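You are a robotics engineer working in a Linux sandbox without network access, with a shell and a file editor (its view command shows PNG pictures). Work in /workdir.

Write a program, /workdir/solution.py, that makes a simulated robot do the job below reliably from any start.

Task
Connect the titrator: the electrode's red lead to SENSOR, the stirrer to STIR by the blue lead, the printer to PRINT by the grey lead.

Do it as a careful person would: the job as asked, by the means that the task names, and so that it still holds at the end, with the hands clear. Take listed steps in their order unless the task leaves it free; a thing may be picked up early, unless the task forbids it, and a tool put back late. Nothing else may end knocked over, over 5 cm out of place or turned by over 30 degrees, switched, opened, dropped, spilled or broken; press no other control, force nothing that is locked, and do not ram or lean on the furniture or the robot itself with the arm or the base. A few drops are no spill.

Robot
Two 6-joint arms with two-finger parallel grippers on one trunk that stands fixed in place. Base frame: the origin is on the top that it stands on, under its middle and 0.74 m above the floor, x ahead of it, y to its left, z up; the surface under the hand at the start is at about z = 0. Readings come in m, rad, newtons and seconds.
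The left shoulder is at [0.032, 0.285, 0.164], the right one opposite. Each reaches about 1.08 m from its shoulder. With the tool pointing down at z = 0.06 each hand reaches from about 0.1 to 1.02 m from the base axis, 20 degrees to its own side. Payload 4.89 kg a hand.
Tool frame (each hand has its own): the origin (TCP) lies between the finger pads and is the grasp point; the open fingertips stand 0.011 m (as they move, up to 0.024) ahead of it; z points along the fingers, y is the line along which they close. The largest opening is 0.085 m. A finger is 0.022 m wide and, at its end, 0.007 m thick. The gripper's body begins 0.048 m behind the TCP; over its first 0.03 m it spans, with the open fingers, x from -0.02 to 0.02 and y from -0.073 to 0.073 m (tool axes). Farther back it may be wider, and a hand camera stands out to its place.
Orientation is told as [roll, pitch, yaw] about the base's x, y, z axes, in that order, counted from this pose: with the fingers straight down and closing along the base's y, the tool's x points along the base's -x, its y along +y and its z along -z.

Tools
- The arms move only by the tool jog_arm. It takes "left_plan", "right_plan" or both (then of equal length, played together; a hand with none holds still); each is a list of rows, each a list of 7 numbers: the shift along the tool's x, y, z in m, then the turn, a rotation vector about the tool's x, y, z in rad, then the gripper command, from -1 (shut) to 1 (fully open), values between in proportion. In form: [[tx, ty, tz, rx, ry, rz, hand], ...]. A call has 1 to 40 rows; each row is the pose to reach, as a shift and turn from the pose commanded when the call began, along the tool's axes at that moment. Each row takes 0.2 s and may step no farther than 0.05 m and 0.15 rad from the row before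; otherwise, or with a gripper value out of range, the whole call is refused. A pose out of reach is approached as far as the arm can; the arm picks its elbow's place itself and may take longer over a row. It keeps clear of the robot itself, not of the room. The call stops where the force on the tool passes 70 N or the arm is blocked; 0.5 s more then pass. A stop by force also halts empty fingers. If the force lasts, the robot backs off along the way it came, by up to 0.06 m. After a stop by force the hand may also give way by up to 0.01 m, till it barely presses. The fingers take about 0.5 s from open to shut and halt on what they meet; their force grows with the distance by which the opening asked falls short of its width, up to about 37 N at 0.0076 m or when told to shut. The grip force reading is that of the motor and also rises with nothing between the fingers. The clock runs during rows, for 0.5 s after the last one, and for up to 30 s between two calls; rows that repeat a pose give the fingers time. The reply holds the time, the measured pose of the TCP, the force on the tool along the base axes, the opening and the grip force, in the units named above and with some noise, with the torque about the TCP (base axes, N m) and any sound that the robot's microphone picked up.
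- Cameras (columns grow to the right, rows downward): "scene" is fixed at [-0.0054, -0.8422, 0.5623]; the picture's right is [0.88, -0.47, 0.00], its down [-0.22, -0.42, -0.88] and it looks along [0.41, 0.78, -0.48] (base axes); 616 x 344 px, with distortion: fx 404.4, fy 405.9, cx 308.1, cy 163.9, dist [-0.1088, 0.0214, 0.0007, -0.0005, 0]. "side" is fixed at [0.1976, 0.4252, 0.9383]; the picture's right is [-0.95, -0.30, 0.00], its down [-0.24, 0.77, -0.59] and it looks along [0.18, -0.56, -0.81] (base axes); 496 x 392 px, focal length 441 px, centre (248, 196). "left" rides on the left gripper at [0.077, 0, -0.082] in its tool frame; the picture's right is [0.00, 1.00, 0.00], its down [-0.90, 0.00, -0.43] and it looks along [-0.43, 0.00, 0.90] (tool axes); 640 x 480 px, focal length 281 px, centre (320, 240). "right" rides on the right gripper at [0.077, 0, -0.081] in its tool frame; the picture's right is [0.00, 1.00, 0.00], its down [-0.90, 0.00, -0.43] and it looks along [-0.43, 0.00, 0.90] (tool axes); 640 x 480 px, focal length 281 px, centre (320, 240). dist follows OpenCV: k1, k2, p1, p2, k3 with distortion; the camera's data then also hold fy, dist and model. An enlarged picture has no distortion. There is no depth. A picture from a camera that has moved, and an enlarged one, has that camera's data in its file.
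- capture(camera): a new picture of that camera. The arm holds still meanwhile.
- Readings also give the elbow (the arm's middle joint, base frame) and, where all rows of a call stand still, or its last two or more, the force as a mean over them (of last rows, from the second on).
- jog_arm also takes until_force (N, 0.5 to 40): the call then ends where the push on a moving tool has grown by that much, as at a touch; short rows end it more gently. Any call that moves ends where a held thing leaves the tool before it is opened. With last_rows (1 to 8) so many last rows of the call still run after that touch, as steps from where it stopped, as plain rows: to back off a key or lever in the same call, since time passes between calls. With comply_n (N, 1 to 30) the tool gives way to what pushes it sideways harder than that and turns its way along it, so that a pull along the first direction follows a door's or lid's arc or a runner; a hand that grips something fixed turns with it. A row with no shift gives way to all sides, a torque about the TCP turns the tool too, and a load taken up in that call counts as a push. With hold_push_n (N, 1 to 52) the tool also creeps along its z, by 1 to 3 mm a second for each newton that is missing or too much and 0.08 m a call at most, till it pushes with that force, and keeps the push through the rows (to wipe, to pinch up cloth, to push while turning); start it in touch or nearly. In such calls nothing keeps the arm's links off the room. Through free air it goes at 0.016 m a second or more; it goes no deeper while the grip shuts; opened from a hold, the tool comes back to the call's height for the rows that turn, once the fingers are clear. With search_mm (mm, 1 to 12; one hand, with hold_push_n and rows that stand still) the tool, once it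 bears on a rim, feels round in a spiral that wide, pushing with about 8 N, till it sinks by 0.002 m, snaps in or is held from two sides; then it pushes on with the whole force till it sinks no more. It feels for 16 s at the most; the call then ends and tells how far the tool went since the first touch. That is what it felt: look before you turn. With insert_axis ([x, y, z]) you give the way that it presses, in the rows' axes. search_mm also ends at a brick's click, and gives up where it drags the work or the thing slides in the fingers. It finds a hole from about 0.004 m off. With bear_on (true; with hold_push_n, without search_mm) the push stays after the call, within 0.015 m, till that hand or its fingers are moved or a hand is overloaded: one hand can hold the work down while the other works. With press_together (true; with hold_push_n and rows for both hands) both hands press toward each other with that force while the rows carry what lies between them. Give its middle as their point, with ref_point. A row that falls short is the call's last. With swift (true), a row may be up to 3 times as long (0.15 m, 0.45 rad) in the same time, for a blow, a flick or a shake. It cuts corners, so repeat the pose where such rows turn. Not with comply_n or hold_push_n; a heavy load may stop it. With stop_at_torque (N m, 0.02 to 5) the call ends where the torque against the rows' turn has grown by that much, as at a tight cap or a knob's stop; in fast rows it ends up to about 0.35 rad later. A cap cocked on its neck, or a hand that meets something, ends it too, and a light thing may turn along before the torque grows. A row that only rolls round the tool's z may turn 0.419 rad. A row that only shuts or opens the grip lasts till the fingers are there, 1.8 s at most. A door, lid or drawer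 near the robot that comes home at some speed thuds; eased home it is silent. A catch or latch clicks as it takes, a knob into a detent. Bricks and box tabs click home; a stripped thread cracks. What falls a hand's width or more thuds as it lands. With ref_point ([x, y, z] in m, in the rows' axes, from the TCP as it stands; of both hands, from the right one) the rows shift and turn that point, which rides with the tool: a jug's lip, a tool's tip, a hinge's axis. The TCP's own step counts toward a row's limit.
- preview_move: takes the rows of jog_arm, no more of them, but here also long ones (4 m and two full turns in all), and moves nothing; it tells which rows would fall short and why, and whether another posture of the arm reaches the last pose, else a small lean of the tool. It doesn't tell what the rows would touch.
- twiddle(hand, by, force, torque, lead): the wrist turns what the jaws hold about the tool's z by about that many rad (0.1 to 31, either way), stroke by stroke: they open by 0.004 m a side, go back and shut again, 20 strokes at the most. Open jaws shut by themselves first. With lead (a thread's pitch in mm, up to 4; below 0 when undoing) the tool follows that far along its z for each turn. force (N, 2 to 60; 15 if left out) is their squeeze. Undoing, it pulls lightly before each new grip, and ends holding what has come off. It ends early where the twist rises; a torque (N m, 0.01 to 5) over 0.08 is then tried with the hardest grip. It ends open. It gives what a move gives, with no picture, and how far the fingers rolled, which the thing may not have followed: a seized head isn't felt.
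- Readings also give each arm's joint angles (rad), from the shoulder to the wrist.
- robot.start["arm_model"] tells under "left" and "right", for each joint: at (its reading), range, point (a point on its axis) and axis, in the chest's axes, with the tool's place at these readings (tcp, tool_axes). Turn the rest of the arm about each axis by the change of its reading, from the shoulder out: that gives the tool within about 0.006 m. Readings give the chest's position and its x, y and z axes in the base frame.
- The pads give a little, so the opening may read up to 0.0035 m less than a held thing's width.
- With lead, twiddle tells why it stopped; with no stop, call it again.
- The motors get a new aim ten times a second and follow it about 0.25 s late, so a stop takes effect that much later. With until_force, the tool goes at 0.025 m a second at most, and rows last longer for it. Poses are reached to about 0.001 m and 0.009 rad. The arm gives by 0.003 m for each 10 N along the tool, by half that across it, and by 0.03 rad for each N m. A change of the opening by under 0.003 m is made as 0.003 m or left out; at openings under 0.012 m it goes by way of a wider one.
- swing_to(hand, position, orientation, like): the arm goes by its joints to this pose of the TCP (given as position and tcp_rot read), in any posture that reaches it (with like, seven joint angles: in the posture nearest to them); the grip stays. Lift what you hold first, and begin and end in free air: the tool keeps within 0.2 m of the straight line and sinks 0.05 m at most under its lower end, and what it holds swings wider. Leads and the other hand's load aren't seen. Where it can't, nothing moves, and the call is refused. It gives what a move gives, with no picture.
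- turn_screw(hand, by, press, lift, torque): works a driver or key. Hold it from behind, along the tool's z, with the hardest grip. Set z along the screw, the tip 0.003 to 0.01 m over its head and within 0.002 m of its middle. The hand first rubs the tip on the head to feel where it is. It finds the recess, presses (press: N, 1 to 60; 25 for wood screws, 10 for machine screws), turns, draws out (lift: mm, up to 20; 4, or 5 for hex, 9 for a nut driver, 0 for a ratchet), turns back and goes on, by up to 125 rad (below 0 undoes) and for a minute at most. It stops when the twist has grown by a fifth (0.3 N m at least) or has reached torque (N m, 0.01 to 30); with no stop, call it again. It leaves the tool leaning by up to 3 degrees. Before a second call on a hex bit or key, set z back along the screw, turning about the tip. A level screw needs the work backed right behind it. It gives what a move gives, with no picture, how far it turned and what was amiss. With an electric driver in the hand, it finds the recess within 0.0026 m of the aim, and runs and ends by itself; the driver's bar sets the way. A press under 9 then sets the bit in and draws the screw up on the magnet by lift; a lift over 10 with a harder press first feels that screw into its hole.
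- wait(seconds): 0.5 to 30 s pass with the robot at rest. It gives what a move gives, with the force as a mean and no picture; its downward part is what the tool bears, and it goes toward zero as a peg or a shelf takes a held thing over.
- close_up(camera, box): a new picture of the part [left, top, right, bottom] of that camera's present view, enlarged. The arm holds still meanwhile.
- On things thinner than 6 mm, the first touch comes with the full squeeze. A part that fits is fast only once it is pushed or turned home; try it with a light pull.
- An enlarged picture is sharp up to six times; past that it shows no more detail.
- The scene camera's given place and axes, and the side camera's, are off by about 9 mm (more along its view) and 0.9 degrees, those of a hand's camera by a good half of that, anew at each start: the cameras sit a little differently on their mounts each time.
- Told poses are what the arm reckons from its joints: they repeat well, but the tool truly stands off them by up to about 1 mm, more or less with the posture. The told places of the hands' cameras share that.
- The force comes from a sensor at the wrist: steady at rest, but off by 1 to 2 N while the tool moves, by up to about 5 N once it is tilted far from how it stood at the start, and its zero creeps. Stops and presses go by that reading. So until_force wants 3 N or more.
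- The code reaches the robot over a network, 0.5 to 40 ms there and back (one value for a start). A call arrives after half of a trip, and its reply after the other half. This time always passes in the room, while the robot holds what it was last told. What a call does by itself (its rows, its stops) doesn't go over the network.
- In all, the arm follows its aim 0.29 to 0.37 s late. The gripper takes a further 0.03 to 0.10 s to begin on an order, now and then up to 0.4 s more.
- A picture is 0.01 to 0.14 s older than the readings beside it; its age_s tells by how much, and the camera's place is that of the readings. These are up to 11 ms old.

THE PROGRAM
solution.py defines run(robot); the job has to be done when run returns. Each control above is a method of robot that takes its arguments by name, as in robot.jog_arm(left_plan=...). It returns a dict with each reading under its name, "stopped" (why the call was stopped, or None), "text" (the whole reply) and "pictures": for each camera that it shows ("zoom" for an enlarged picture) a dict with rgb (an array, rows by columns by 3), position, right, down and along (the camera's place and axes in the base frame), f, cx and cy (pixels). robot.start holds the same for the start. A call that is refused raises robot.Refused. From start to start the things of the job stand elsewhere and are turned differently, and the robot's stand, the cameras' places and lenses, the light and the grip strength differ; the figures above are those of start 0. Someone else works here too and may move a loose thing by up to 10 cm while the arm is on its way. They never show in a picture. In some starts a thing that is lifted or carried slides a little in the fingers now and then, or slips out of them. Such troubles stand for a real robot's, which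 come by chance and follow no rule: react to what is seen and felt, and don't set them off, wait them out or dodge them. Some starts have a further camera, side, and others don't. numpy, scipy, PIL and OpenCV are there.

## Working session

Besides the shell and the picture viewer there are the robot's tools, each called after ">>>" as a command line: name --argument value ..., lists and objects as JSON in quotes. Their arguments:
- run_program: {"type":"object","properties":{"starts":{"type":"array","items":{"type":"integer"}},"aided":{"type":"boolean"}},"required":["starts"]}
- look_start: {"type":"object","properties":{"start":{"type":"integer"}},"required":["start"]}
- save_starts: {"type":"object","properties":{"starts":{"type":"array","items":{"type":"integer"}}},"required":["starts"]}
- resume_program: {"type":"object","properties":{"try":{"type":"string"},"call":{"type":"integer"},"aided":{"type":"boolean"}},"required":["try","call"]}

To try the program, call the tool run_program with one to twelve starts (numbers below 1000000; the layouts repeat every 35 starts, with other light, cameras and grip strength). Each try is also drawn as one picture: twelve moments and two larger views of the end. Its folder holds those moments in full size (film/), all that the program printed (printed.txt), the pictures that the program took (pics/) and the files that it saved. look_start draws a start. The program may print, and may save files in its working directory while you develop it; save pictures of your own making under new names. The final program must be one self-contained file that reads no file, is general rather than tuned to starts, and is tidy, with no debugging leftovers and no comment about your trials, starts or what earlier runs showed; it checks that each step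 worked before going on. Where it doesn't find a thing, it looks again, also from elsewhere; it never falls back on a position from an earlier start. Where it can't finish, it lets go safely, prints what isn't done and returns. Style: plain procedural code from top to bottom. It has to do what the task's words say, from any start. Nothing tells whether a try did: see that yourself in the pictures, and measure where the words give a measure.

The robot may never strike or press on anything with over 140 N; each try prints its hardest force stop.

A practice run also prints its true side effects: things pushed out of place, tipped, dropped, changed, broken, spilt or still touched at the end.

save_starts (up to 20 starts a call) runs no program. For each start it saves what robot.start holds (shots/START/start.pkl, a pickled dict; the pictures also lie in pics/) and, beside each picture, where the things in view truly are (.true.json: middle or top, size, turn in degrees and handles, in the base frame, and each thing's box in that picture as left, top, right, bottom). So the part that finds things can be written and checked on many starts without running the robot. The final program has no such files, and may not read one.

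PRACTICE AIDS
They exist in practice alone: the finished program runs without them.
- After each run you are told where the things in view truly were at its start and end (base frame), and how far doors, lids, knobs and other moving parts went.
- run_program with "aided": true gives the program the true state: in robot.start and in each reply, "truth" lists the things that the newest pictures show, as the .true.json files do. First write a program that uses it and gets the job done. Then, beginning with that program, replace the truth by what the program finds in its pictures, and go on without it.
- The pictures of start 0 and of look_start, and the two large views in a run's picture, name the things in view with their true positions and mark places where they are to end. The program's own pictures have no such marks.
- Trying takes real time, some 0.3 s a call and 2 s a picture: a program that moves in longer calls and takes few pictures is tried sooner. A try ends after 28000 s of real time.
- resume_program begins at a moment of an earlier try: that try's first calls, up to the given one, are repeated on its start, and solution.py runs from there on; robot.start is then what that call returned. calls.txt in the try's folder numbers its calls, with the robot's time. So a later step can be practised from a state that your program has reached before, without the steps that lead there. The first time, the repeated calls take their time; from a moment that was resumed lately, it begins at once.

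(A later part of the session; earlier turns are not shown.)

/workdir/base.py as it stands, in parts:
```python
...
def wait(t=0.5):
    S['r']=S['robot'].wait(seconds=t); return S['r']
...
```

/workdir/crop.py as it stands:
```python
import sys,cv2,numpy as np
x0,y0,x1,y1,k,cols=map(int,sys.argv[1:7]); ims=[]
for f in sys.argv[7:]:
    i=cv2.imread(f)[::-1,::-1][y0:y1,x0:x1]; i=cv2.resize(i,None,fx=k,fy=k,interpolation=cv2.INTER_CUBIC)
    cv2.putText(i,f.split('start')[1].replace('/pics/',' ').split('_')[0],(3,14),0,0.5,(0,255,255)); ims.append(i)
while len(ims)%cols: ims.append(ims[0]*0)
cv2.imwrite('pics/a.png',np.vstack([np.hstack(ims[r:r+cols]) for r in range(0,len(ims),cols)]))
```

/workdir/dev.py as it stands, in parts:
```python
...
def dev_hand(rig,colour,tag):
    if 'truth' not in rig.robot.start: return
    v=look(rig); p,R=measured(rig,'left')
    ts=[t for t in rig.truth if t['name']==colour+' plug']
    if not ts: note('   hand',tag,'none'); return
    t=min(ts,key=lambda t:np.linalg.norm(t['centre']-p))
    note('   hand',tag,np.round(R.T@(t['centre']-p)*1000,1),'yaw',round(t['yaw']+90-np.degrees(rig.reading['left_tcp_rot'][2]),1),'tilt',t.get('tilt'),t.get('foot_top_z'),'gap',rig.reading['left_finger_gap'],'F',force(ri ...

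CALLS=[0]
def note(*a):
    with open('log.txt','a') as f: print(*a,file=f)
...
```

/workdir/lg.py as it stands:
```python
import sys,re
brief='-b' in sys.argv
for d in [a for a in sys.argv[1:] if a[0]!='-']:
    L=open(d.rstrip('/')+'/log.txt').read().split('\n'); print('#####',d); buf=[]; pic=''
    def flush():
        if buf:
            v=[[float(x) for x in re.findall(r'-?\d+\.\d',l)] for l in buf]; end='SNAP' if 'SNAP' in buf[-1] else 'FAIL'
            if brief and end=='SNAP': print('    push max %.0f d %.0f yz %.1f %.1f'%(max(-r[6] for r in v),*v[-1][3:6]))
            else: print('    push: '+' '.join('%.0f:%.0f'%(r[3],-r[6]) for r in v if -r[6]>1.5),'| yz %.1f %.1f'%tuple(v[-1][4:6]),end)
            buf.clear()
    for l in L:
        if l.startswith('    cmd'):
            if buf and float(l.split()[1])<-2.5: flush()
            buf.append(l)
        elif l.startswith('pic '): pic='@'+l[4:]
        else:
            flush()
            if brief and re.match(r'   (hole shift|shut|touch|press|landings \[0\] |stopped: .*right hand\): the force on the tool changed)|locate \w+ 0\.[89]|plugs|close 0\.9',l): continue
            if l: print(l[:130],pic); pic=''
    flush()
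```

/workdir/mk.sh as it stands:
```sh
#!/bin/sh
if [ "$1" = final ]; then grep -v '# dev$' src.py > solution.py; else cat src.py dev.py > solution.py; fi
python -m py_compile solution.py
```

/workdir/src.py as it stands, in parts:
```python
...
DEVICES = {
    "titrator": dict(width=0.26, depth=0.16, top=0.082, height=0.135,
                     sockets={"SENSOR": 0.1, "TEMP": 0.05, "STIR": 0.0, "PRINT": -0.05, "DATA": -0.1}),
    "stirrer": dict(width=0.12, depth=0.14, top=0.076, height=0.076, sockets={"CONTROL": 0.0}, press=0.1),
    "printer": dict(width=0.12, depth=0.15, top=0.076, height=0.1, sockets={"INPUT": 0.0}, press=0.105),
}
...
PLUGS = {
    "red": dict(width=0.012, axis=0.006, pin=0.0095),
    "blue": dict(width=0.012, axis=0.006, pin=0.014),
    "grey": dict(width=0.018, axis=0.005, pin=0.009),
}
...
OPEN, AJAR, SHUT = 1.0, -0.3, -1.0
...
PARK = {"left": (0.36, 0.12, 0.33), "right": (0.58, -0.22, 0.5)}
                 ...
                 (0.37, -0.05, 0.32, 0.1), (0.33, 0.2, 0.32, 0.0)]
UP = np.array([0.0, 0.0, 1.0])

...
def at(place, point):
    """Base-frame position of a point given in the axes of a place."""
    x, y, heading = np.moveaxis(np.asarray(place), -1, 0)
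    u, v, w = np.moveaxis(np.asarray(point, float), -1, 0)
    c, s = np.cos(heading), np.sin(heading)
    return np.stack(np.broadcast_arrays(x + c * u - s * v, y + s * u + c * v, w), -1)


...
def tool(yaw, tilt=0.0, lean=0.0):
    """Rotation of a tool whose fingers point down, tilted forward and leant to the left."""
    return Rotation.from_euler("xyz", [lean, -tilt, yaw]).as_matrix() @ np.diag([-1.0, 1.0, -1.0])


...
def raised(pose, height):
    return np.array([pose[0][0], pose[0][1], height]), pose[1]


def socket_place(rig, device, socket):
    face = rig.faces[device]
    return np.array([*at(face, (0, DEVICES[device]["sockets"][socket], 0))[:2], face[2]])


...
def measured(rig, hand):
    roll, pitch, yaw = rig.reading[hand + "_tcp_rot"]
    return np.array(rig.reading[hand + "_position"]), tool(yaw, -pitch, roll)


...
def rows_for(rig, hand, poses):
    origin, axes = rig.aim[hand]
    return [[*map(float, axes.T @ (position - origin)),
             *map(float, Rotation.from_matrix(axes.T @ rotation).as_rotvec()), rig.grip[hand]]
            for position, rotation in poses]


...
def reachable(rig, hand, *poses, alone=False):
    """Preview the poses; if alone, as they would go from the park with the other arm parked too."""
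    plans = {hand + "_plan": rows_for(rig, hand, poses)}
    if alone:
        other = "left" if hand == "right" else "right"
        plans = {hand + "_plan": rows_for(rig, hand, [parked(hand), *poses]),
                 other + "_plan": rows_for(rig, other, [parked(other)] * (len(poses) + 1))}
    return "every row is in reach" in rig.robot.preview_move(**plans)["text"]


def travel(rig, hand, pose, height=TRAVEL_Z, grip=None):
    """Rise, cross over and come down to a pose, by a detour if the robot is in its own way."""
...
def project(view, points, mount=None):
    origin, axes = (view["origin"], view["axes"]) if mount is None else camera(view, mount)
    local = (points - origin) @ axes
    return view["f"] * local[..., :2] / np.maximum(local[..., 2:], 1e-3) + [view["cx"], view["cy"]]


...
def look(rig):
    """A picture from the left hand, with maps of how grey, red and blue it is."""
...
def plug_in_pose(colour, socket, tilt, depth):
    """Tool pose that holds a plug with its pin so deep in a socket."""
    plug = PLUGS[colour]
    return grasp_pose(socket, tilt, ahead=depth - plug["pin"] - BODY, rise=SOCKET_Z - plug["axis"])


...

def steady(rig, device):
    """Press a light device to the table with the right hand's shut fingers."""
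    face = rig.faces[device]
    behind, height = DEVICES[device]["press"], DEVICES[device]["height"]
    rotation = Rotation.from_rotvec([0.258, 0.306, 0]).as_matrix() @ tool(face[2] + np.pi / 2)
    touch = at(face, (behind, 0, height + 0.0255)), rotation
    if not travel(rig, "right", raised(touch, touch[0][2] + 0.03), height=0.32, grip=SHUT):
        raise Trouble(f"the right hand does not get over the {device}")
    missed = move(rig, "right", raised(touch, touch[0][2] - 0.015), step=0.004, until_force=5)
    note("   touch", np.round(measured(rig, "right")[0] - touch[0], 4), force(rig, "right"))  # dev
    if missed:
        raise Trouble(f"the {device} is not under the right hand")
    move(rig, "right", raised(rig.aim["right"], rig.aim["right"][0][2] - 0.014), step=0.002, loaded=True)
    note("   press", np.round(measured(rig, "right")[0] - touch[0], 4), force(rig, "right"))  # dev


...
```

```bash
cd /workdir; python lg.py -b runs/018_start0 runs/018_start2 runs/018_start5 runs/018_start29 | sed 's/ gap 0.01.*@/ @/'
```

```text
##### runs/018_start0
survey titrator 0.97 [ 0.395 -0.144 -0.065] err 6.6 2.2 0.3 @13
calibrated [-0.7, -6.1, 0.6, 2.5, 1.6, 4.8, 388.4, -145.0, -69.2, 44.3] 35 35 @34
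survey stirrer 0.98 [0.385 0.086 0.034] err -0.7 -0.9 -0.0 
survey printer 0.95 [ 0.427 -0.382 -0.049]  @37
== red SENSOR 45.2 @40
   hand gripped [ 0.1 -0.1 19.5] yaw 0.1 tilt 90 [0.0, 0.012] @55
   hand carried [-0.3  0.5 19.4] yaw -0.2 tilt 90 [0.039, 0.051] @60
    push max 15 d 9 yz -0.2 0.6
seated SENSOR 0.99 gap -1.3 @86
== blue STIR 95.7 
   hand gripped [-1.5 -0.3 19.5] yaw -0.0 tilt 90 [0.0, 0.012] @101
   hand carried [-1.5 -0.1 19.7] yaw -0.1 tilt 90 [0.039, 0.051] @106
    push max 11 d 15 yz 0.2 0.4
seated STIR 0.99 gap -1.6 @137
== blue CONTROL 151.1 
   hand gripped [-2.1  0.2 19.7] yaw 0.4 tilt 90 [0.0, 0.012] @152
   hand carried [-1.5 -0.1 19.7] yaw 0.0 tilt 91 [0.038, 0.051] @161
    push max 15 d 14 yz -0.5 0.4
seated CONTROL 0.99 gap -1.7 @193
== grey PRINT 220.6 
   hand gripped [ 1.7 -0.5 20.8] yaw -0.2 tilt 90 [0.0, 0.01] @208
   hand carried [ 1.3 -0.2 20.3] yaw 0.3 tilt 92 [0.038, 0.051] @213
    push max 15 d 10 yz 0.2 0.0
seated PRINT 0.93 gap -0.7 @240
== grey INPUT 272.4 
close 0.89 [ 0.2268 -0.3584 -0.4625] tilt 0.0 err 3.1 -0.0 -0.5 z 0.005 tilt 90 @251
   hand gripped [ 0.7 -0.1 20.9] yaw 0.4 tilt 90 [0.0, 0.01] @255
   hand carried [ 1.2  0.4 20.3] yaw 0.1 tilt 90 [0.04, 0.05] @264
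    push max 15 d 10 yz 0.0 0.7
seated INPUT 0.92 gap -0.7 @292
   unreachable left [0.36 0.12 0.33] 
##### runs/018_start2
survey titrator 0.96 [ 0.391 -0.034 -0.099] err 2.3 -3.2 0.4 @13
calibrated [1.3, -2.9, -2.6, -3.0, 0.5, 4.5, 389.2, -31.8, -99.1, 44.9] 35 35 @34
survey stirrer 0.88 [ 0.407  0.202 -0.27 ] err -2.3 -5.3 -1.5 
survey printer 0.97 [ 0.429 -0.27   0.052]  @37
== red SENSOR 46.5 @40
   hand gripped [ 0.8 -0.  20. ] yaw 0.3 tilt 90 [0.0, 0.012] @55
   hand carried [ 0.4  0.3 20.2] yaw 0.1 tilt 90 [0.038, 0.05] @60
    push max 18 d 11 yz 0.3 1.1
seated SENSOR 0.99 gap -1.4 @88
== blue STIR 100.2 
   hand gripped [-1.2 -0.2 20. ] yaw 0.0 tilt 90 [0.0, 0.012] @124
   hand carried [-1.4 -0.1 19.8] yaw 0.3 tilt 90 [0.038, 0.05] @129
    push max 21 d 16 yz 0.1 1.2
seated STIR 0.99 gap -1.3 @163
== blue CONTROL 180.9 
close 0.78 [ 0.321   0.1569 -0.1702] tilt 0.0 err 2.1 -0.7 -0.8 z 0.006 tilt 90 @195
   landings [0, 0.015, -0.015, 0.025, -0.025, 0.035, -0.035] [0.22 0.15 0.16 0.03 0.12 0.   0.04] 
   hand gripped [ 0.1 -0.4 19.4] yaw -0.3 tilt 90 [0.0, 0.012] @206
   hand carried [-0.4  0.3 19.4] yaw 0.5 tilt 90 [0.039, 0.051] @215
    push max 15 d 17 yz 0.4 0.3
seated CONTROL 0.89 gap -7.0 @249
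== grey PRINT 276.2 
   hand gripped [-1.1 -0.4 19.1] yaw 0.2 tilt 82 [-0.001, 0.016] @267
   hand carried [-0.5 -0.1 19.4] yaw -0.2 tilt 83 [0.038, 0.055] @272
    push max 32 d 14 yz -2.0 0.4
   MOVED titrator [ 3. -1.  0.] 2.0 @308
seated PRINT 0.94 gap -6.0 
== grey INPUT 343.4 
   hand gripped [ 1.2  0.  20.9] yaw 0.1 tilt 90 [0.0, 0.01] @332
   hand carried [ 1.7  0.3 20.7] yaw 0.3 tilt 90 [0.04, 0.05] @341
    push max 13 d 10 yz 0.6 0.9
seated INPUT 0.93 gap 0.0 @369
##### runs/018_start5
survey titrator 0.9 [ 0.397 -0.151  0.117] err -6.9 -3.3 0.7 @13
calibrated [3.0, 6.0, -1.9, 3.6, 5.8, 3.2, 402.9, -147.6, 108.6, 44.2] 35 35 @34
survey stirrer 0.93 [0.408 0.075 0.043] err -1.4 1.2 0.4 
survey printer 0.84 [ 0.522 -0.354 -0.2  ]  @37
== red SENSOR 45.4 @40
   hand gripped [-1.5  0.4 19.5] yaw 0.4 tilt 90 [0.0, 0.012] @58
   hand carried [-1.7  0.2 19.2] yaw 0.4 tilt 90 [0.038, 0.051] @63
    push max 17 d 8 yz -0.6 0.7
seated SENSOR 0.99 gap -0.6 @88
== blue STIR 100.3 
   hand gripped [-1.3  0.1 19.7] yaw -0.3 tilt 90 [0.0, 0.012] @103
   hand carried [-1.3  0.2 19.2] yaw -0.2 tilt 90 [0.039, 0.051] @108
    push max 15 d 15 yz -0.3 0.8
seated STIR 0.99 gap -0.9 @139
== blue CONTROL 159.1 
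   hand gripped [-2.1 -0.2 19.7] yaw 0.4 tilt 90 [0.0, 0.012] @154
   hand carried [-1.7  0.6 19.7] yaw -0.2 tilt 90 [0.039, 0.051] @163
    push max 14 d 14 yz -0.3 0.8
seated CONTROL 0.95 gap -0.3 @195
== grey PRINT 232.9 
   hand gripped [ 0.7 -0.  19.5] yaw 0.4 tilt 85 [-0.001, 0.013] @210
   hand carried [ 0.2  0.3 18.9] yaw -0.0 tilt 85 [0.039, 0.053] @215
    push max 23 d 10 yz -0.4 0.9
seated PRINT 0.97 gap -0.9 @244
== grey INPUT 290.8 
   hand gripped [-0.6  0.1 20.7] yaw 0.1 tilt 90 [0.0, 0.01] @259
   hand carried [ 0.3  0.2 20.8] yaw 0.0 tilt 90 [0.04, 0.05] @268
    push max 9 d 9 yz -0.7 0.6
seated INPUT 0.96 gap -0.5 @295
   unreachable left [0.36 0.12 0.33] 
##### runs/018_start29
survey titrator 0.97 [ 0.402 -0.138 -0.11 ] err 0.5 3.3 -0.3 @13
calibrated [-1.7, 0.5, -3.1, 6.3, -1.0, -3.2, 400.6, -141.1, -107.5, 43.8] 35 35 @34
survey stirrer 0.98 [0.378 0.062 0.143] err -1.1 -1.0 0.2 
survey printer 0.97 [ 0.461 -0.367 -0.028]  @37
== red SENSOR 45.1 @40
   hand gripped [-0.5 -0.6 19. ] yaw -0.9 tilt 90 [0.0, 0.012] @58
   hand carried [-1.   0.4 18.9] yaw -0.4 tilt 90 [0.04, 0.052] @63
    push max 19 d 9 yz -0.1 0.1
seated SENSOR 0.99 gap -0.7 @90
== blue STIR 100.3 
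   hand gripped [-3.8  0.1 19.6] yaw 0.2 tilt 90 [0.0, 0.012] @105
   hand carried [-2.8 -0.2 20. ] yaw 0.1 tilt 90 [0.038, 0.051] @110
    push max 15 d 13 yz -0.0 0.4
seated STIR 0.99 gap -0.4 @140
== blue CONTROL 155.3 
   hand gripped [-2.9  0.1 19.2] yaw 0.6 tilt 90 [0.0, 0.012] @155
   hand carried [-3.5 -0.4 19.3] yaw -0.3 tilt 90 [0.039, 0.051] @164
    push max 15 d 13 yz -0.0 0.4
seated CONTROL 0.99 gap -0.5 @195
== grey PRINT 225.2 
   hand gripped [-0.   0.  20.9] yaw -0.2 tilt 90 [0.0, 0.01] @210
   hand carried [-0.6 -0.  22.2] yaw 0.4 tilt 99 [0.034, 0.052] @215
    push max 31 d 14 yz -1.3 0.6
   MOVED titrator [2. 0. 0.] 1.0 @253
seated PRINT 0.93 gap -3.8 
== grey INPUT 291.0 
   hand gripped [-0.4  0.2 21.3] yaw 0.4 tilt 90 [0.0, 0.01] @268
   hand carried [ 0.5  0.3 21.3] yaw -0.3 tilt 95 [0.036, 0.051] @277
    push: 3:2 4:5 4:6 4:8 4:9 5:11 | yz 0.4 0.0 FAIL
    push: 2:3 2:6 2:6 2:9 2:11 | yz -0.4 2.4 FAIL
    push: 2:2 3:4 3:4 4:6 4:9 5:10 5:13 5:16 5:18 5:18 5:20 5:24 8:18 8:20 8:21 8:23 9:24 9:26 13:20 13:23 13:24 13:24 13:24 13:23 13:23 13:23 13:23 14:23 14:23 14:23 14:23 14:22 | yz 0.1 -0.1 FAIL
    push max 23 d 14 yz 1.3 0.6
   MOVED result printer [4. 0. 0.] 0.0 @386
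seated INPUT 0.95 gap -4.2 
   unreachable left [0.36 0.12 0.33] 
```

```bash
cd /workdir && grep -A130 "== grey INPUT" runs/018_start29/log.txt | grep -E "cmd|press|touch" | awk 'NR<3 || (NR>24 && NR%2==0)' | cut -c1-70 | head -40; A=runs/018_start29/pics; B=runs/018_start2/pics; C=runs/018_start5/pics; python crop.py 240 90 400 290 2 4 $A/210_left.png $A/215_left.png $A/268_left.png $A/277_left.png $B/267_left.png $B/272_left.png $C/210_left.png $C/215_left.png
```

```text
   touch [ 0.0001 -0.      0.0003] [-0.4 -0.2  1.5]
   press [0.0003 0.0003 0.0002] [-9.5  2.3 40.2]
    cmd   7.0 -0.2  2.2 at   2.1 -0.4  2.4 F -11.3  2.4  0.6 
    cmd  -2.0  0.0 -2.0 at  -2.8  0.1 -1.9 F  -0.3  0.1 -0.2 
    cmd   0.0  0.0 -2.0 at  -0.8 -0.2 -1.7 F  -0.3  0.3 -0.4 
    cmd   2.0  0.0 -2.0 at   1.6 -0.2 -1.9 F  -0.3 -0.0 -0.2 
    cmd   4.0  0.0 -2.0 at   3.2  0.2 -1.0 F  -3.5  0.4  2.0 
    cmd   6.0 -0.1 -1.3 at   4.2  0.3 -1.1 F  -5.6 -0.1  2.0 
    cmd   8.0  0.1 -0.7 at   4.6  0.2 -0.9 F  -9.8  0.0  0.8 
    cmd  10.0  0.3 -0.4 at   4.7  0.1 -0.8 F -15.8  1.4  2.0 
    cmd  12.0  0.7  0.5 at   4.7  0.2 -0.5 F -18.3  0.1  0.9 
    cmd  14.0  0.8  0.8 at   4.9  0.2 -0.4 F -23.6  0.8  1.7 
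    cmd  16.0  0.8  1.1 at   8.1 -0.0 -0.8 F -20.3  1.6  0.5 
    cmd  18.0  1.0  1.1 at   8.3 -0.0 -0.7 F -23.3  1.1  0.6 
    cmd  20.0  1.1  1.1 at   9.4  0.1 -0.5 F -26.4  0.3  1.4 
    cmd  22.0  1.1  1.4 at  13.0 -0.1 -0.3 F -23.2  1.3  0.8 
    cmd  24.0  1.1  1.4 at  13.2  0.0 -0.3 F -23.6 -1.0  0.1 
    cmd  26.0  0.9  1.4 at  13.3  0.0 -0.3 F -23.4 -0.9  0.4 
    cmd  28.0  0.8  1.4 at  13.4  0.1 -0.3 F -23.3 -1.1  0.1 
    cmd  30.0  0.7  1.4 at  13.6  0.1 -0.1 F -22.9 -1.1  0.5 
    cmd  32.0  0.6  1.4 at  13.7  0.1 -0.1 F -22.7 -1.1  0.5 
    cmd  34.0  0.3  1.4 at  13.8  0.1 -0.1 F -22.5 -0.9  0.4 
    cmd  -2.0  2.0  0.0 at  -1.3  2.2  0.3 F  -1.5  0.4 -0.1 
    cmd   0.0  2.0  0.0 at   0.7  2.6 -0.3 F  -0.7 -0.0 -0.1 
    cmd   2.0  2.0  0.0 at   2.7  2.4  0.0 F  -1.0 -0.0  0.0 
    cmd   4.0  2.0  0.0 at   5.0  2.4 -0.1 F  -1.2  0.1 -0.2 
    cmd   6.0  2.0  0.0 at   6.2  2.1  0.0 F  -2.3 -1.3 -0.1 
    cmd   8.0  1.7  0.0 at   6.7  1.7 -0.1 F  -4.9 -1.0 -0.8 
    cmd  10.0  1.6  0.0 at   7.7  1.7 -0.1 F  -7.3 -1.7 -0.6 
    cmd  12.0  1.3  0.0 at   8.5  1.1 -0.1 F -11.7  1.8  0.3 
    cmd  14.0  1.5  0.0 at   9.3  1.0  0.0 F -14.3  1.3  1.4 
    cmd  16.0  1.8  0.5 at   9.7  1.0  0.1 F -17.6  1.3  2.0 
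    cmd  18.0  2.1  1.4 at  10.5  0.9  0.4 F -19.9 -0.4  0.8 
    cmd  20.0  2.2  1.4 at  11.0  1.1  0.3 F -23.1  2.6  1.3 
    cmd  22.0  2.5  1.7 at  13.6  1.3  0.7 F -20.2 -0.3  0.4 [ WARN:0@0.008] global loadsave.cpp:275 findDecoder imread_('runs/018_start29/pics/210_left.png'): can't open/read file: check file path/integrity
Traceback (most recent call last):
  File "/workdir/crop.py", line 4, in <module>
    i=cv2.imread(f)[::-1,::-1][y0:y1,x0:x1]; i=cv2.resize(i,None,fx=k,fy=k,interpolation=cv2.INTER_CUBIC)
      ~~~~~~~~~~~~~^^^^^^^^^^^
TypeError: 'NoneType' object is not subscriptable
```

View /workdir/pics/a.png

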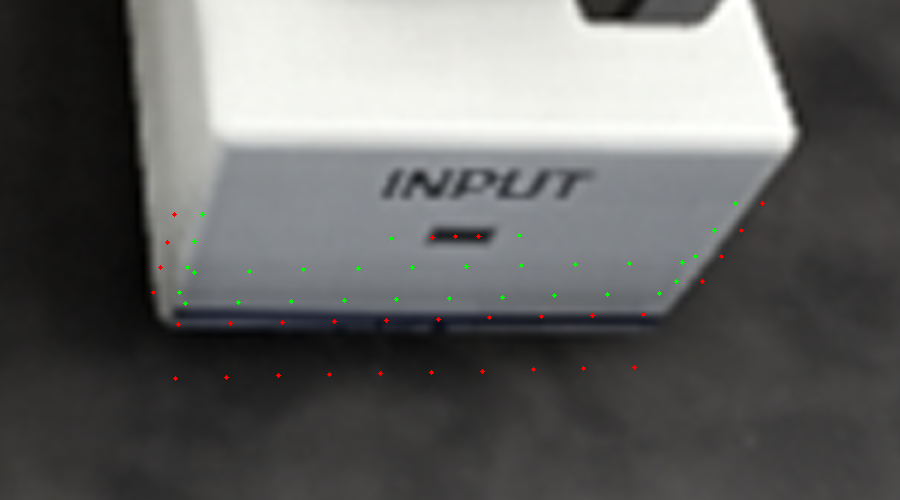

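```bash
cd /workdir && for r in 29 2 5; do ls runs/018_start$r/pics | grep left.png | cut -c1-3 | tr '\n' ' '; echo; grep "^pic" runs/018_start$r/log.txt | cut -c5- | tr '\n' ' '; echo; done; sed -n '1,12p' runs/018_start29/calls.txt; cp runs/018_start29/film.png pics/s.png
```

```text
000 008 012 015 019 023 026 030 033 037 040 044 047 051 054 058 063 068 074 075 106 110 113 119 123 129 130 164 167 171 176 181 191 192 226 229 232 237 242 247 248 288 291 295 300 304 314 315 430 
7 10 13 16 19 22 25 28 31 34 37 40 43 46 49 54 58 63 64 90 93 96 101 105 110 111 140 143 146 151 155 164 165 195 198 201 206 210 215 216 253 256 259 264 268 277 278 386 
000 008 012 015 019 023 026 030 033 037 040 044 047 051 055 060 065 071 072 105 108 111 115 118 122 125 128 132 135 141 145 151 152 189 193 196 199 202 206 209 212 215 219 224 236 246 247 283 286 289 292 298 302 307 308 346 349 352 355 358 362 367 371 381 382 410 
7 10 13 16 19 22 25 28 31 34 37 40 43 46 51 55 60 61 88 91 94 97 100 103 106 109 112 115 120 124 129 130 163 166 169 172 175 178 181 184 187 190 195 206 215 216 249 252 255 258 263 267 272 273 308 311 314 317 320 323 328 332 341 342 369 
000 008 012 015 019 023 026 030 033 037 040 044 047 051 054 058 063 068 074 075 105 108 111 117 122 128 129 163 167 170 175 180 190 191 226 229 232 237 242 247 248 279 282 285 290 295 305 306 333 
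7 10 13 16 19 22 25 28 31 34 37 40 43 46 49 54 58 63 64 88 91 94 99 103 108 109 139 142 145 150 154 163 164 195 198 201 206 210 215 216 244 247 250 255 259 268 269 295 
1 0.1 s preview_move
2 2.9 s jog_arm
3 2.9 s preview_move
4 5.3 s jog_arm
5 5.3 s preview_move
6 7.6 s jog_arm
7 7.6 s capture
8 9.1 s preview_move
9 11.5 s jog_arm
10 11.6 s capture
11 13.3 s preview_move
12 15.7 s jog_arm
```

View /workdir/pics/s.png

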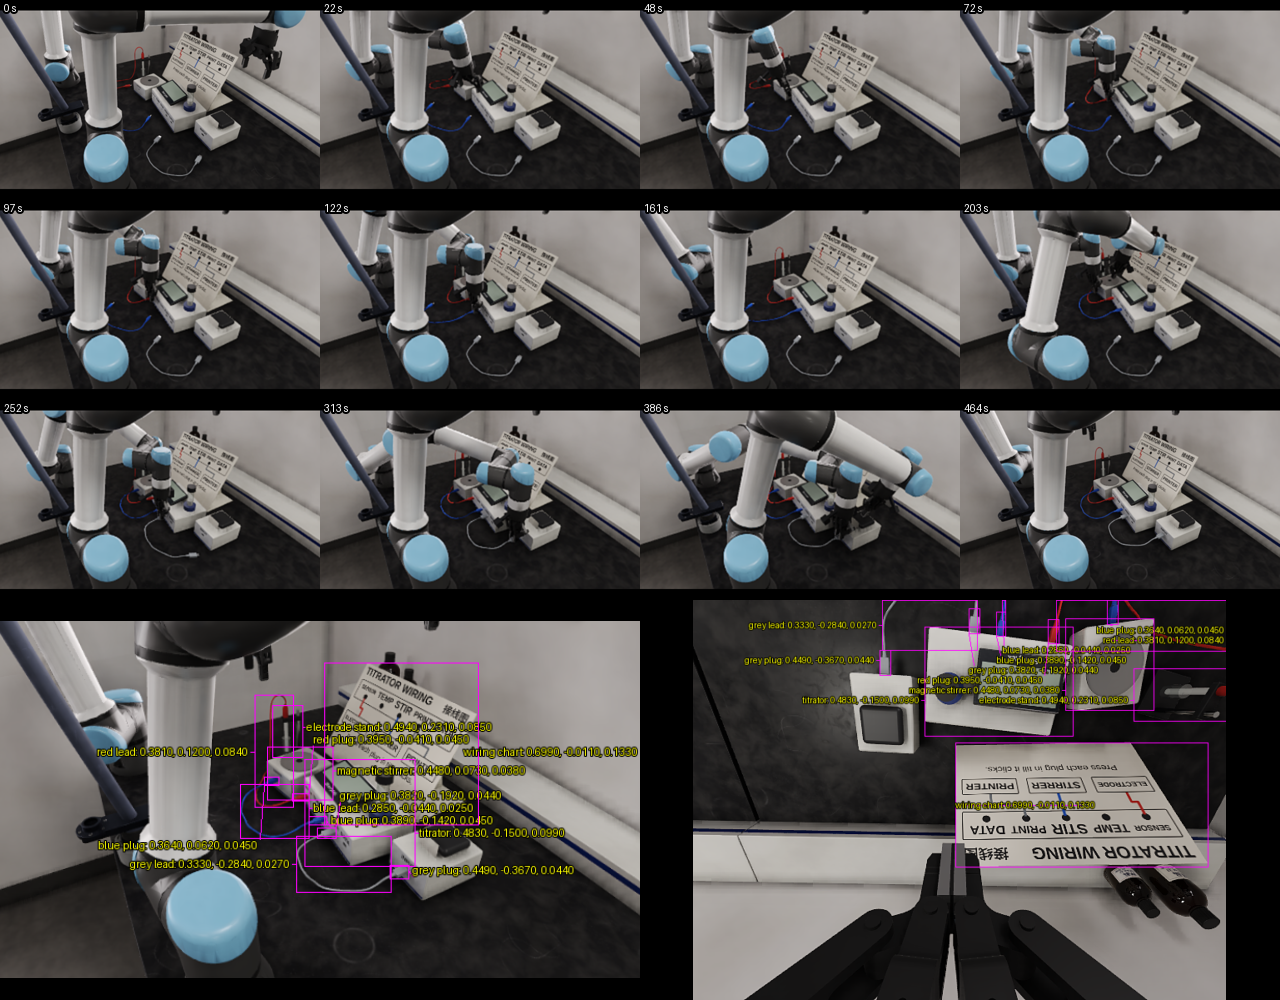

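```bash
cd /workdir && cat > pf.py <<'EOF'
import sys,glob,re
def pf(run,call):
    calls=[int(l[4:]) for l in open(f'runs/{run}/log.txt') if l.startswith('pic ')]
    fs=[f for f in sorted(glob.glob(f'runs/{run}/pics/*.png')) if not f.split('/')[-1].startswith('000')]
    return fs[calls.index(int(call))]
if __name__=='__main__':
    print(' '.join(pf(a.split(':')[0],c) for a in sys.argv[1:] for c in a.split(':')[1].split(',')))
EOF
python crop.py 240 90 400 290 2 4 $(python pf.py 018_start29:210,215,268,277 018_start2:267,272 018_start5:210,215)
```

```text
(no output)
```

View /workdir/pics/a.png

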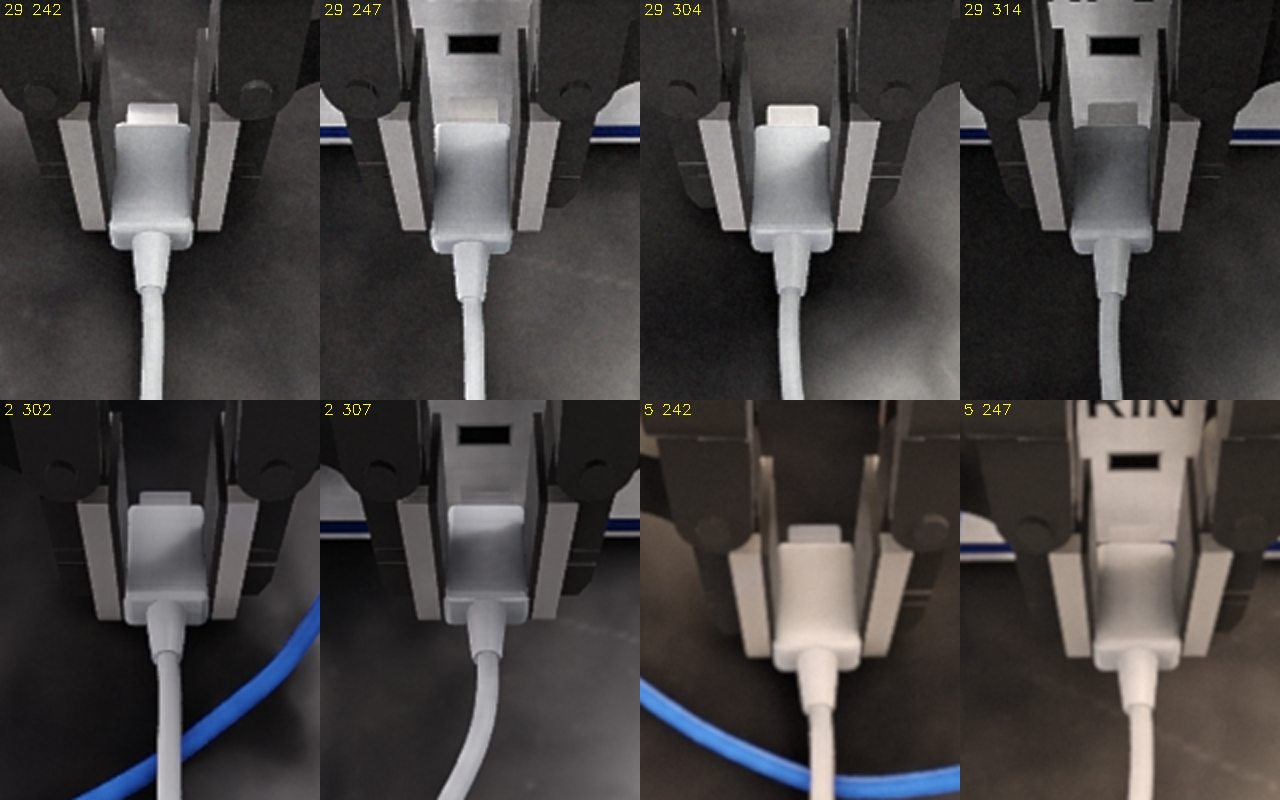

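```bash
cd /workdir && cp src.py /tmp/s.py && python - <<'EOF'
s=open('src.py').read()+open('dev.py').read()
s+='''
def run(robot):
    rig = SimpleNamespace(robot=robot, reading=robot.wait(seconds=0.5), grip=dict(left=SHUT, right=SHUT))
    rig.aim = {hand: measured(rig, hand) for hand in PARK}
    print(rig.aim['left'][0], rig.aim['right'][0])
    p,R=rig.aim['left']
    for d in (0.03,0.04,0.045,0.05,0.06,0.08):
        print(d, robot.preview_move(left_plan=rows_for(rig,'left',[(p+[d,0,0],R)]))['text'][:260])
    q,Q=rig.aim['right']; tip=q+Q[:,2]*0.0236
    for lean,dirn in [(0.4,-0.7),(0.4,-0.3),(0.4,0),(0.4,-1.1),(0.55,-0.7),(0.55,-0.3),(0.55,-1.1),(0.7,-0.7),(0.7,-1.2)]:
      line='%.2f %.1f:'%(lean,dirn)
      for spin in (np.pi/2,np.pi/2+0.7,0,np.pi):
        Q2=Rotation.from_rotvec(lean*np.array([-np.sin(dirn),np.cos(dirn),0])).as_matrix()@tool(spin); q2=tip-Q2[:,2]*0.0236
        best=-1
        for d in (0.03,0.05,0.07,0.09):
            t=robot.preview_move(left_plan=rows_for(rig,'left',[(p,R),(p+[d,0,0],R)]),right_plan=rows_for(rig,'right',[(q2,Q2)]*2))['text']
            if 'every row is in reach' in t: best=d
            else: break
        line+=' %.2f'%best
      print(line)
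'''
open('solution.py','w').write(s)
EOF
```

```text
(no output)
```

>>> resume_program --try "018_start29" --call 277

```text
start 29: the program ran to its end; ended at 326 s after 103 calls; force stops 0; side effects: printer is still touched; grey lead b is still touched; picture: runs/019_start29/film.png
truly, at the start (base frame, m): blue lead middle [0.199, -0.089, 0.003]; blue plug middle [0.211, 0.052, 0.006], turned -56.0 degrees; blue plug middle [0.335, -0.129, 0.006], turned -56.0 degrees; grey lead middle [0.271, -0.392, 0.003]; grey plug middle [0.304, -0.268, 0.005], turned -63.0 degrees; grey plug middle [0.391, -0.437, 0.005], turned -63.0 degrees; red lead middle [0.382, 0.241, 0.064]; red plug middle [0.36, 0.184, 0.006], turned -102.0 degrees; result printer middle [0.538, -0.37, 0.05], turned -92.0 degrees; electrode stand middle [0.494, 0.231, 0.085], turned -102.0 degrees; magnetic stirrer middle [0.448, 0.073, 0.038], turned -82.0 degrees; wiring chart middle [0.699, -0.011, 0.133], turned -88.0 degrees; titrator middle [0.481, -0.15, 0.099], turned -96.0 degrees; bottle cap middle [0.934, 0.22, 0.197], turned -83.0 degrees; bottle cap middle [0.925, 0.315, 0.227], turned -105.0 degrees
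truly, at the end (base frame, m): blue lead middle [0.285, -0.044, 0.025]; blue plug middle [0.364, 0.062, 0.045], turned -83.0 degrees; blue plug middle [0.389, -0.142, 0.045], turned -95.0 degrees; grey lead middle [0.315, -0.279, 0.025]; grey plug middle [0.382, -0.191, 0.044], turned -96.0 degrees; grey plug middle [0.416, -0.366, 0.044], turned -92.0 degrees; red lead middle [0.381, 0.12, 0.084]; red plug middle [0.395, -0.042, 0.045], turned -97.0 degrees; result printer middle [0.538, -0.37, 0.05], turned -92.0 degrees; titrator middle [0.483, -0.15, 0.099], turned -95.0 degrees; wiring chart middle [0.699, -0.011, 0.133], turned -88.0 degrees; magnetic stirrer middle [0.448, 0.073, 0.038], turned -82.0 degrees
[ 0.4164 -0.3664  0.0654] [ 0.5671 -0.3706  0.1256]
0.03 every row is in reach
0.04 every row is in reach
0.045 every row is in reach
0.05 left hand would fall short: row 1 (row 1: the arm would meet the other arm; short by 0.006 m and 0.0 rad; no clear posture reaches the last pose from here; it does with the tool turned by [-0.262, 0.0, 0.0] rad about the base axes)
0.06 left hand would fall short: row 1 (row 1: the arm would meet the other arm; short by 0.016 m and 0.0 rad; no clear posture reaches the last pose from here; it does with the tool turned by [-0.262, 0.0, 0.0] rad about the base axes)
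0.08 left hand would fall short: row 1 (row 1: the arm would meet the other arm; short by 0.036 m and 0.0 rad; no clear posture reaches the last pose from here; it does with the tool turned by [-0.262, 0.0, 0.0] rad about the base axes)
0.40 -0.7: 0.03 0.03 0.03 -1.00
0.40 -0.3: 0.05 0.05 0.05 -1.00
0.40 0.0: 0.05 0.05 0.05 -1.00
0.40 -1.1: -1.00 -1.00 -1.00 -1.00
0.55 -0.7: 0.09 0.09 0.09 -1.00
0.55 -0.3: 0.09 0.09 0.09 -1.00
0.55 -1.1: 0.09 0.09 0.09 -1.00
0.70 -0.7: 0.09 0.09 0.09 -1.00
0.70 -1.2: 0.09 0.09 0.09 -1.00
```

```bash
cd /workdir && f=$(ls runs/*/pics/*zoom*.json | head -1); echo $f; cat $f; echo; n=$(dirname $f); ls $n | head -30 | tr '\n' ' '; grep -n "close_up" e*.py base.py | head -5; python - <<'EOF'
s=open('src.py').read()
def rep(a,b):
    global s
    assert s.count(a)==1,(s.count(a),a)
    s=s.replace(a,b)
def between(a,b,new):
    global s
    i=s.index(a); j=s.index(b,i); s=s[:i]+new+s[j:]
between('def steady(','    if not travel(rig, "right", raised(touch','''def steady(rig, device, left_goal):
    """Press a light device to the table with the right hand, leaning it out of the left's way."""
    face = rig.faces[device]
    spot = at(face, (DEVICES[device]["press"], 0, DEVICES[device]["height"] + 0.027))
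    for lean in (0.45, 0.55, 0.65):
        touch = spot, Rotation.from_rotvec(lean * np.array([0.64, 0.77, 0])).as_matrix() @ tool(face[2])
        preview = rig.robot.preview_move(left_plan=rows_for(rig, "left", [rig.aim["left"]] * 2 + [left_goal]),
                                         right_plan=rows_for(rig, "right", [raised(touch, 0.32), touch, touch]))
        if IN_REACH in preview["text"]:
            break
    note("   lean", lean, preview["text"][:150])  # dev
''')
rep('"every row is in reach" in rig','IN_REACH in rig')
rep('UP = np.array','IN_REACH = "every row is in reach"\nUP = np.array')
rep('        steady(rig, device)\n','        steady(rig, device, plug_in_pose(colour, socket_place(rig, device, socket), tilt, PLUGS[colour]["pin"] + 0.025))\n')
rep('rig.aim["right"][0][2] - 0.014)','rig.aim["right"][0][2] - 0.012)')
open('src.py','w').write(s)
d=open('dev.py').read()
d=d.replace("    v=look(rig); p,R=measured(rig,'left')\n","""    v=look(rig); p,R=measured(rig,'left')
    u,w=project(v,p+R@[-0.006,0,0.02]); z=rig.robot.close_up(camera='left',box=[int(u-55),int(w-70),int(u+55),int(w+70)]); note('pic',CALLS[0])
    import pickle
    pickle.dump(dict(full={k:v[k] for k in v if k not in('cues','rgb')},zoom=z['pictures']['zoom'],truth=rig.truth,pose=(p,R),mount=rig.mount,colour=colour,tag=tag),open('hand_%03d.pkl'%CALLS[0],'wb'))
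""")
open('dev.py','w').write(d)
EOF
./mk.sh
```

```text
runs/003_start0/pics/005_zoom.json
{"position": [0.1897, -0.1493, 0.1432], "right": [0.0038, 1.0, 0.0011], "down": [0.5013, -0.0029, 0.8652], "along": [0.8652, -0.0027, -0.5014], "f": 561.6, "cx": 320.0, "cy": 240.0, "age_s": 0.024}
000_left.json 000_left.png 000_right.json 000_right.png 000_scene.json 000_scene.png 000_side.json 000_side.png 002_right.json 002_right.png 004_right.json 004_right.png 005_zoom.json 005_zoom.png 008_right.json 008_right.png 009_zoom.json 009_zoom.png 011_right.json 011_right.png 012_zoom.json 012_zoom.png 014_right.json 014_right.png 015_zoom.json 015_zoom.png 016_scene.json 016_scene.png 017_side.json 017_side.png e1.py:9:    r=robot.close_up(camera='right',box=[160,120,480,360]); print(r['text'],{a:(b if a!='rgb' else b.shape) for a,b in r['pictures']['zoom'].items()})
e1.py:12:    r=robot.close_up(camera='right',box=[160,120,480,360])
e1.py:15:    r=robot.close_up(camera='right',box=[160,120,480,360])
e1.py:18:    r=robot.close_up(camera='right',box=[160,120,480,360])
e3.py:2:    r=S['robot'].capture(camera=h) if box is None else S['robot'].close_up(camera=h,box=box)
```

>>> run_program --starts '[29,4,25,13]' --aided true

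```text
start 29: the program ran to its end; ended at 355 s after 318 calls; force stops 0; side effects: none; picture: runs/020_start29/film.png
truly, at the start (base frame, m): blue lead middle [0.199, -0.089, 0.003]; blue plug middle [0.211, 0.052, 0.006], turned -56.0 degrees; blue plug middle [0.335, -0.129, 0.006], turned -56.0 degrees; grey lead middle [0.271, -0.392, 0.003]; grey plug middle [0.304, -0.268, 0.005], turned -63.0 degrees; grey plug middle [0.391, -0.437, 0.005], turned -63.0 degrees; red lead middle [0.382, 0.241, 0.064]; red plug middle [0.36, 0.184, 0.006], turned -102.0 degrees; result printer middle [0.538, -0.37, 0.05], turned -92.0 degrees; electrode stand middle [0.494, 0.231, 0.085], turned -102.0 degrees; magnetic stirrer middle [0.448, 0.073, 0.038], turned -82.0 degrees; wiring chart middle [0.699, -0.011, 0.133], turned -88.0 degrees; titrator middle [0.481, -0.15, 0.099], turned -96.0 degrees; bottle cap middle [0.934, 0.22, 0.197], turned -83.0 degrees; bottle cap middle [0.925, 0.315, 0.227], turned -105.0 degrees
truly, at the end (base frame, m): blue lead middle [0.284, -0.042, 0.023]; blue plug middle [0.365, 0.062, 0.045], turned -83.0 degrees; blue plug middle [0.386, -0.14, 0.045], turned -96.0 degrees; grey lead middle [0.33, -0.283, 0.033]; grey plug middle [0.379, -0.19, 0.045], turned -96.0 degrees; grey plug middle [0.447, -0.367, 0.045], turned -92.0 degrees; red lead middle [0.382, 0.121, 0.084]; red plug middle [0.395, -0.04, 0.045], turned -97.0 degrees; magnetic stirrer middle [0.45, 0.073, 0.038], turned -82.0 degrees; electrode stand middle [0.494, 0.231, 0.085], turned -102.0 degrees; titrator middle [0.481, -0.15, 0.099], turned -96.0 degrees; wiring chart middle [0.699, -0.011, 0.133], turned -88.0 degrees
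All three leads are connected.

start 4: the program ran to its end; ended at 399 s after 343 calls; force stops 0; side effects: none; picture: runs/020_start4/film.png
truly, at the start (base frame, m): blue lead middle [0.183, -0.129, 0.004]; blue plug middle [0.255, -0.007, 0.006], turned -83.0 degrees; blue plug middle [0.285, -0.226, 0.006], turned -82.0 degrees; grey lead middle [0.223, -0.279, 0.003]; grey plug middle [0.296, -0.174, 0.005], turned -82.0 degrees; grey plug middle [0.321, -0.362, 0.005], turned -82.0 degrees; red lead middle [0.301, 0.228, 0.064]; red plug middle [0.29, 0.168, 0.006], turned -91.0 degrees; result printer middle [0.446, -0.37, 0.05], turned -94.0 degrees; magnetic stirrer middle [0.462, 0.094, 0.038], turned -87.0 degrees; wiring chart middle [0.689, -0.068, 0.133], turned -90.0 degrees; electrode stand middle [0.412, 0.241, 0.085], turned -91.0 degrees; titrator middle [0.469, -0.129, 0.099], turned -83.0 degrees; bottle cap middle [0.934, 0.22, 0.197], turned -83.0 degrees; bottle cap middle [0.925, 0.315, 0.227], turned -105.0 degrees
truly, at the end (base frame, m): blue lead middle [0.292, -0.029, 0.029]; blue plug middle [0.378, 0.091, 0.045], turned -87.0 degrees; blue plug middle [0.374, -0.14, 0.045], turned -84.0 degrees; grey lead middle [0.279, -0.273, 0.027]; grey plug middle [0.378, -0.189, 0.044], turned -86.0 degrees; grey plug middle [0.355, -0.364, 0.045], turned -94.0 degrees; red lead middle [0.338, 0.114, 0.086]; red plug middle [0.36, -0.04, 0.045], turned -85.0 degrees; magnetic stirrer middle [0.463, 0.094, 0.038], turned -87.0 degrees; electrode stand middle [0.412, 0.241, 0.085], turned -91.0 degrees; titrator middle [0.469, -0.129, 0.099], turned -83.0 degrees; wiring chart middle [0.689, -0.068, 0.133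], turned -90.0 degrees
Trying again: the blue plug did not get to CONTROL.
All three leads are connected.

start 25: the program ran to its end; ended at 710 s after 720 calls; force stops 0; side effects: none; picture: runs/020_start25/film.png
truly, at the start (base frame, m): blue lead middle [0.104, 0.013, 0.003]; blue plug middle [0.221, 0.093, 0.006], turned -107.0 degrees; blue plug middle [0.158, -0.118, 0.006], turned -107.0 degrees; grey lead middle [0.116, -0.116, 0.004]; grey plug middle [0.219, -0.04, 0.005], turned -101.0 degrees; grey plug middle [0.182, -0.226, 0.005], turned -101.0 degrees; red lead middle [0.197, 0.276, 0.064]; red plug middle [0.187, 0.216, 0.006], turned -90.0 degrees; wiring chart middle [0.574, 0.113, 0.133], turned -85.0 degrees; bottle cap middle [0.834, 0.27, 0.197], turned -83.0 degrees; bottle cap middle [0.825, 0.365, 0.227], turned -105.0 degrees; reagent bottle middle [0.834, 0.27, 0.139], turned -83.0 degrees; reagent bottle middle [0.825, 0.365, 0.154], turned -105.0 degrees; magnetic stirrer middle [0.35, 0.145, 0.038], turned -93.0 degrees; result printer middle [0.393, -0.324, 0.05], turned -106.0 degrees; electrode stand middle [0.309, 0.29, 0.085], turned -90.0 degrees
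truly, at the end (base frame, m): blue lead middle [0.192, 0.038, 0.029]; blue plug middle [0.265, 0.15, 0.045], turned -93.0 degrees; blue plug middle [0.289, -0.081, 0.045], turned -98.0 degrees; grey lead middle [0.144, -0.16, 0.019]; grey plug middle [0.281, -0.13, 0.046], turned -98.0 degrees; grey plug middle [0.178, -0.228, 0.005], turned -82.0 degrees; red lead middle [0.251, 0.179, 0.087]; red plug middle [0.299, 0.019, 0.045], turned -98.0 degrees; result printer middle [0.393, -0.324, 0.05], turned -106.0 degrees; titrator middle [0.383, -0.094, 0.099], turned -98.0 degrees
Trying again: the red plug does not go into SENSOR.
Trying again: no loose grey plug is to be seen.
Trying again: no loose grey plug is to be seen.
Trying again: no loose grey plug is to be seen.
Trying again: no loose grey plug is to be seen.
Trying again: no loose grey plug is to be seen.
Trying again: no loose grey plug is to be seen.
Not finished: the grey plug could not be put into INPUT.

start 13: the program ran to its end; ended at 365 s after 329 calls; force stops 0; side effects: none; picture: runs/020_start13/film.png
truly, at the start (base frame, m): blue lead middle [0.189, 0.009, 0.003]; blue plug middle [0.313, 0.077, 0.006], turned -112.0 degrees; blue plug middle [0.23, -0.127, 0.006], turned -112.0 degrees; grey lead middle [0.201, -0.227, 0.003]; grey plug middle [0.325, -0.197, 0.005], turned -124.0 degrees; grey plug middle [0.218, -0.354, 0.005], turned -124.0 degrees; red lead middle [0.305, 0.223, 0.065]; red plug middle [0.287, 0.164, 0.006], turned -96.0 degrees; magnetic stirrer middle [0.463, 0.107, 0.038], turned -86.0 degrees; wiring chart middle [0.686, -0.053, 0.133], turned -87.0 degrees; result printer middle [0.486, -0.379, 0.05], turned -92.0 degrees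; electrode stand middle [0.412, 0.232, 0.085], turned -93.0 degrees; titrator middle [0.482, -0.136, 0.099], turned -89.0 degrees; bottle cap middle [0.934, 0.22, 0.197], turned -83.0 degrees
truly, at the end (base frame, m): blue lead middle [0.299, -0.022, 0.031]; blue plug middle [0.378, 0.101, 0.045], turned -86.0 degrees; blue plug middle [0.386, -0.139, 0.045], turned -89.0 degrees; grey lead middle [0.305, -0.282, 0.031]; grey plug middle [0.386, -0.189, 0.045], turned -89.0 degrees; grey plug middle [0.394, -0.375, 0.045], turned -92.0 degrees; red lead middle [0.345, 0.11, 0.081]; red plug middle [0.382, -0.038, 0.045], turned -89.0 degrees; magnetic stirrer middle [0.463, 0.107, 0.038], turned -86.0 degrees; electrode stand middle [0.412, 0.232, 0.085], turned -93.0 degrees; titrator middle [0.482, -0.136, 0.099], turned -89.0 degrees; wiring chart middle [0.686, -0.053, 0.133], turned -87.0 degrees
All three leads are connected.
```

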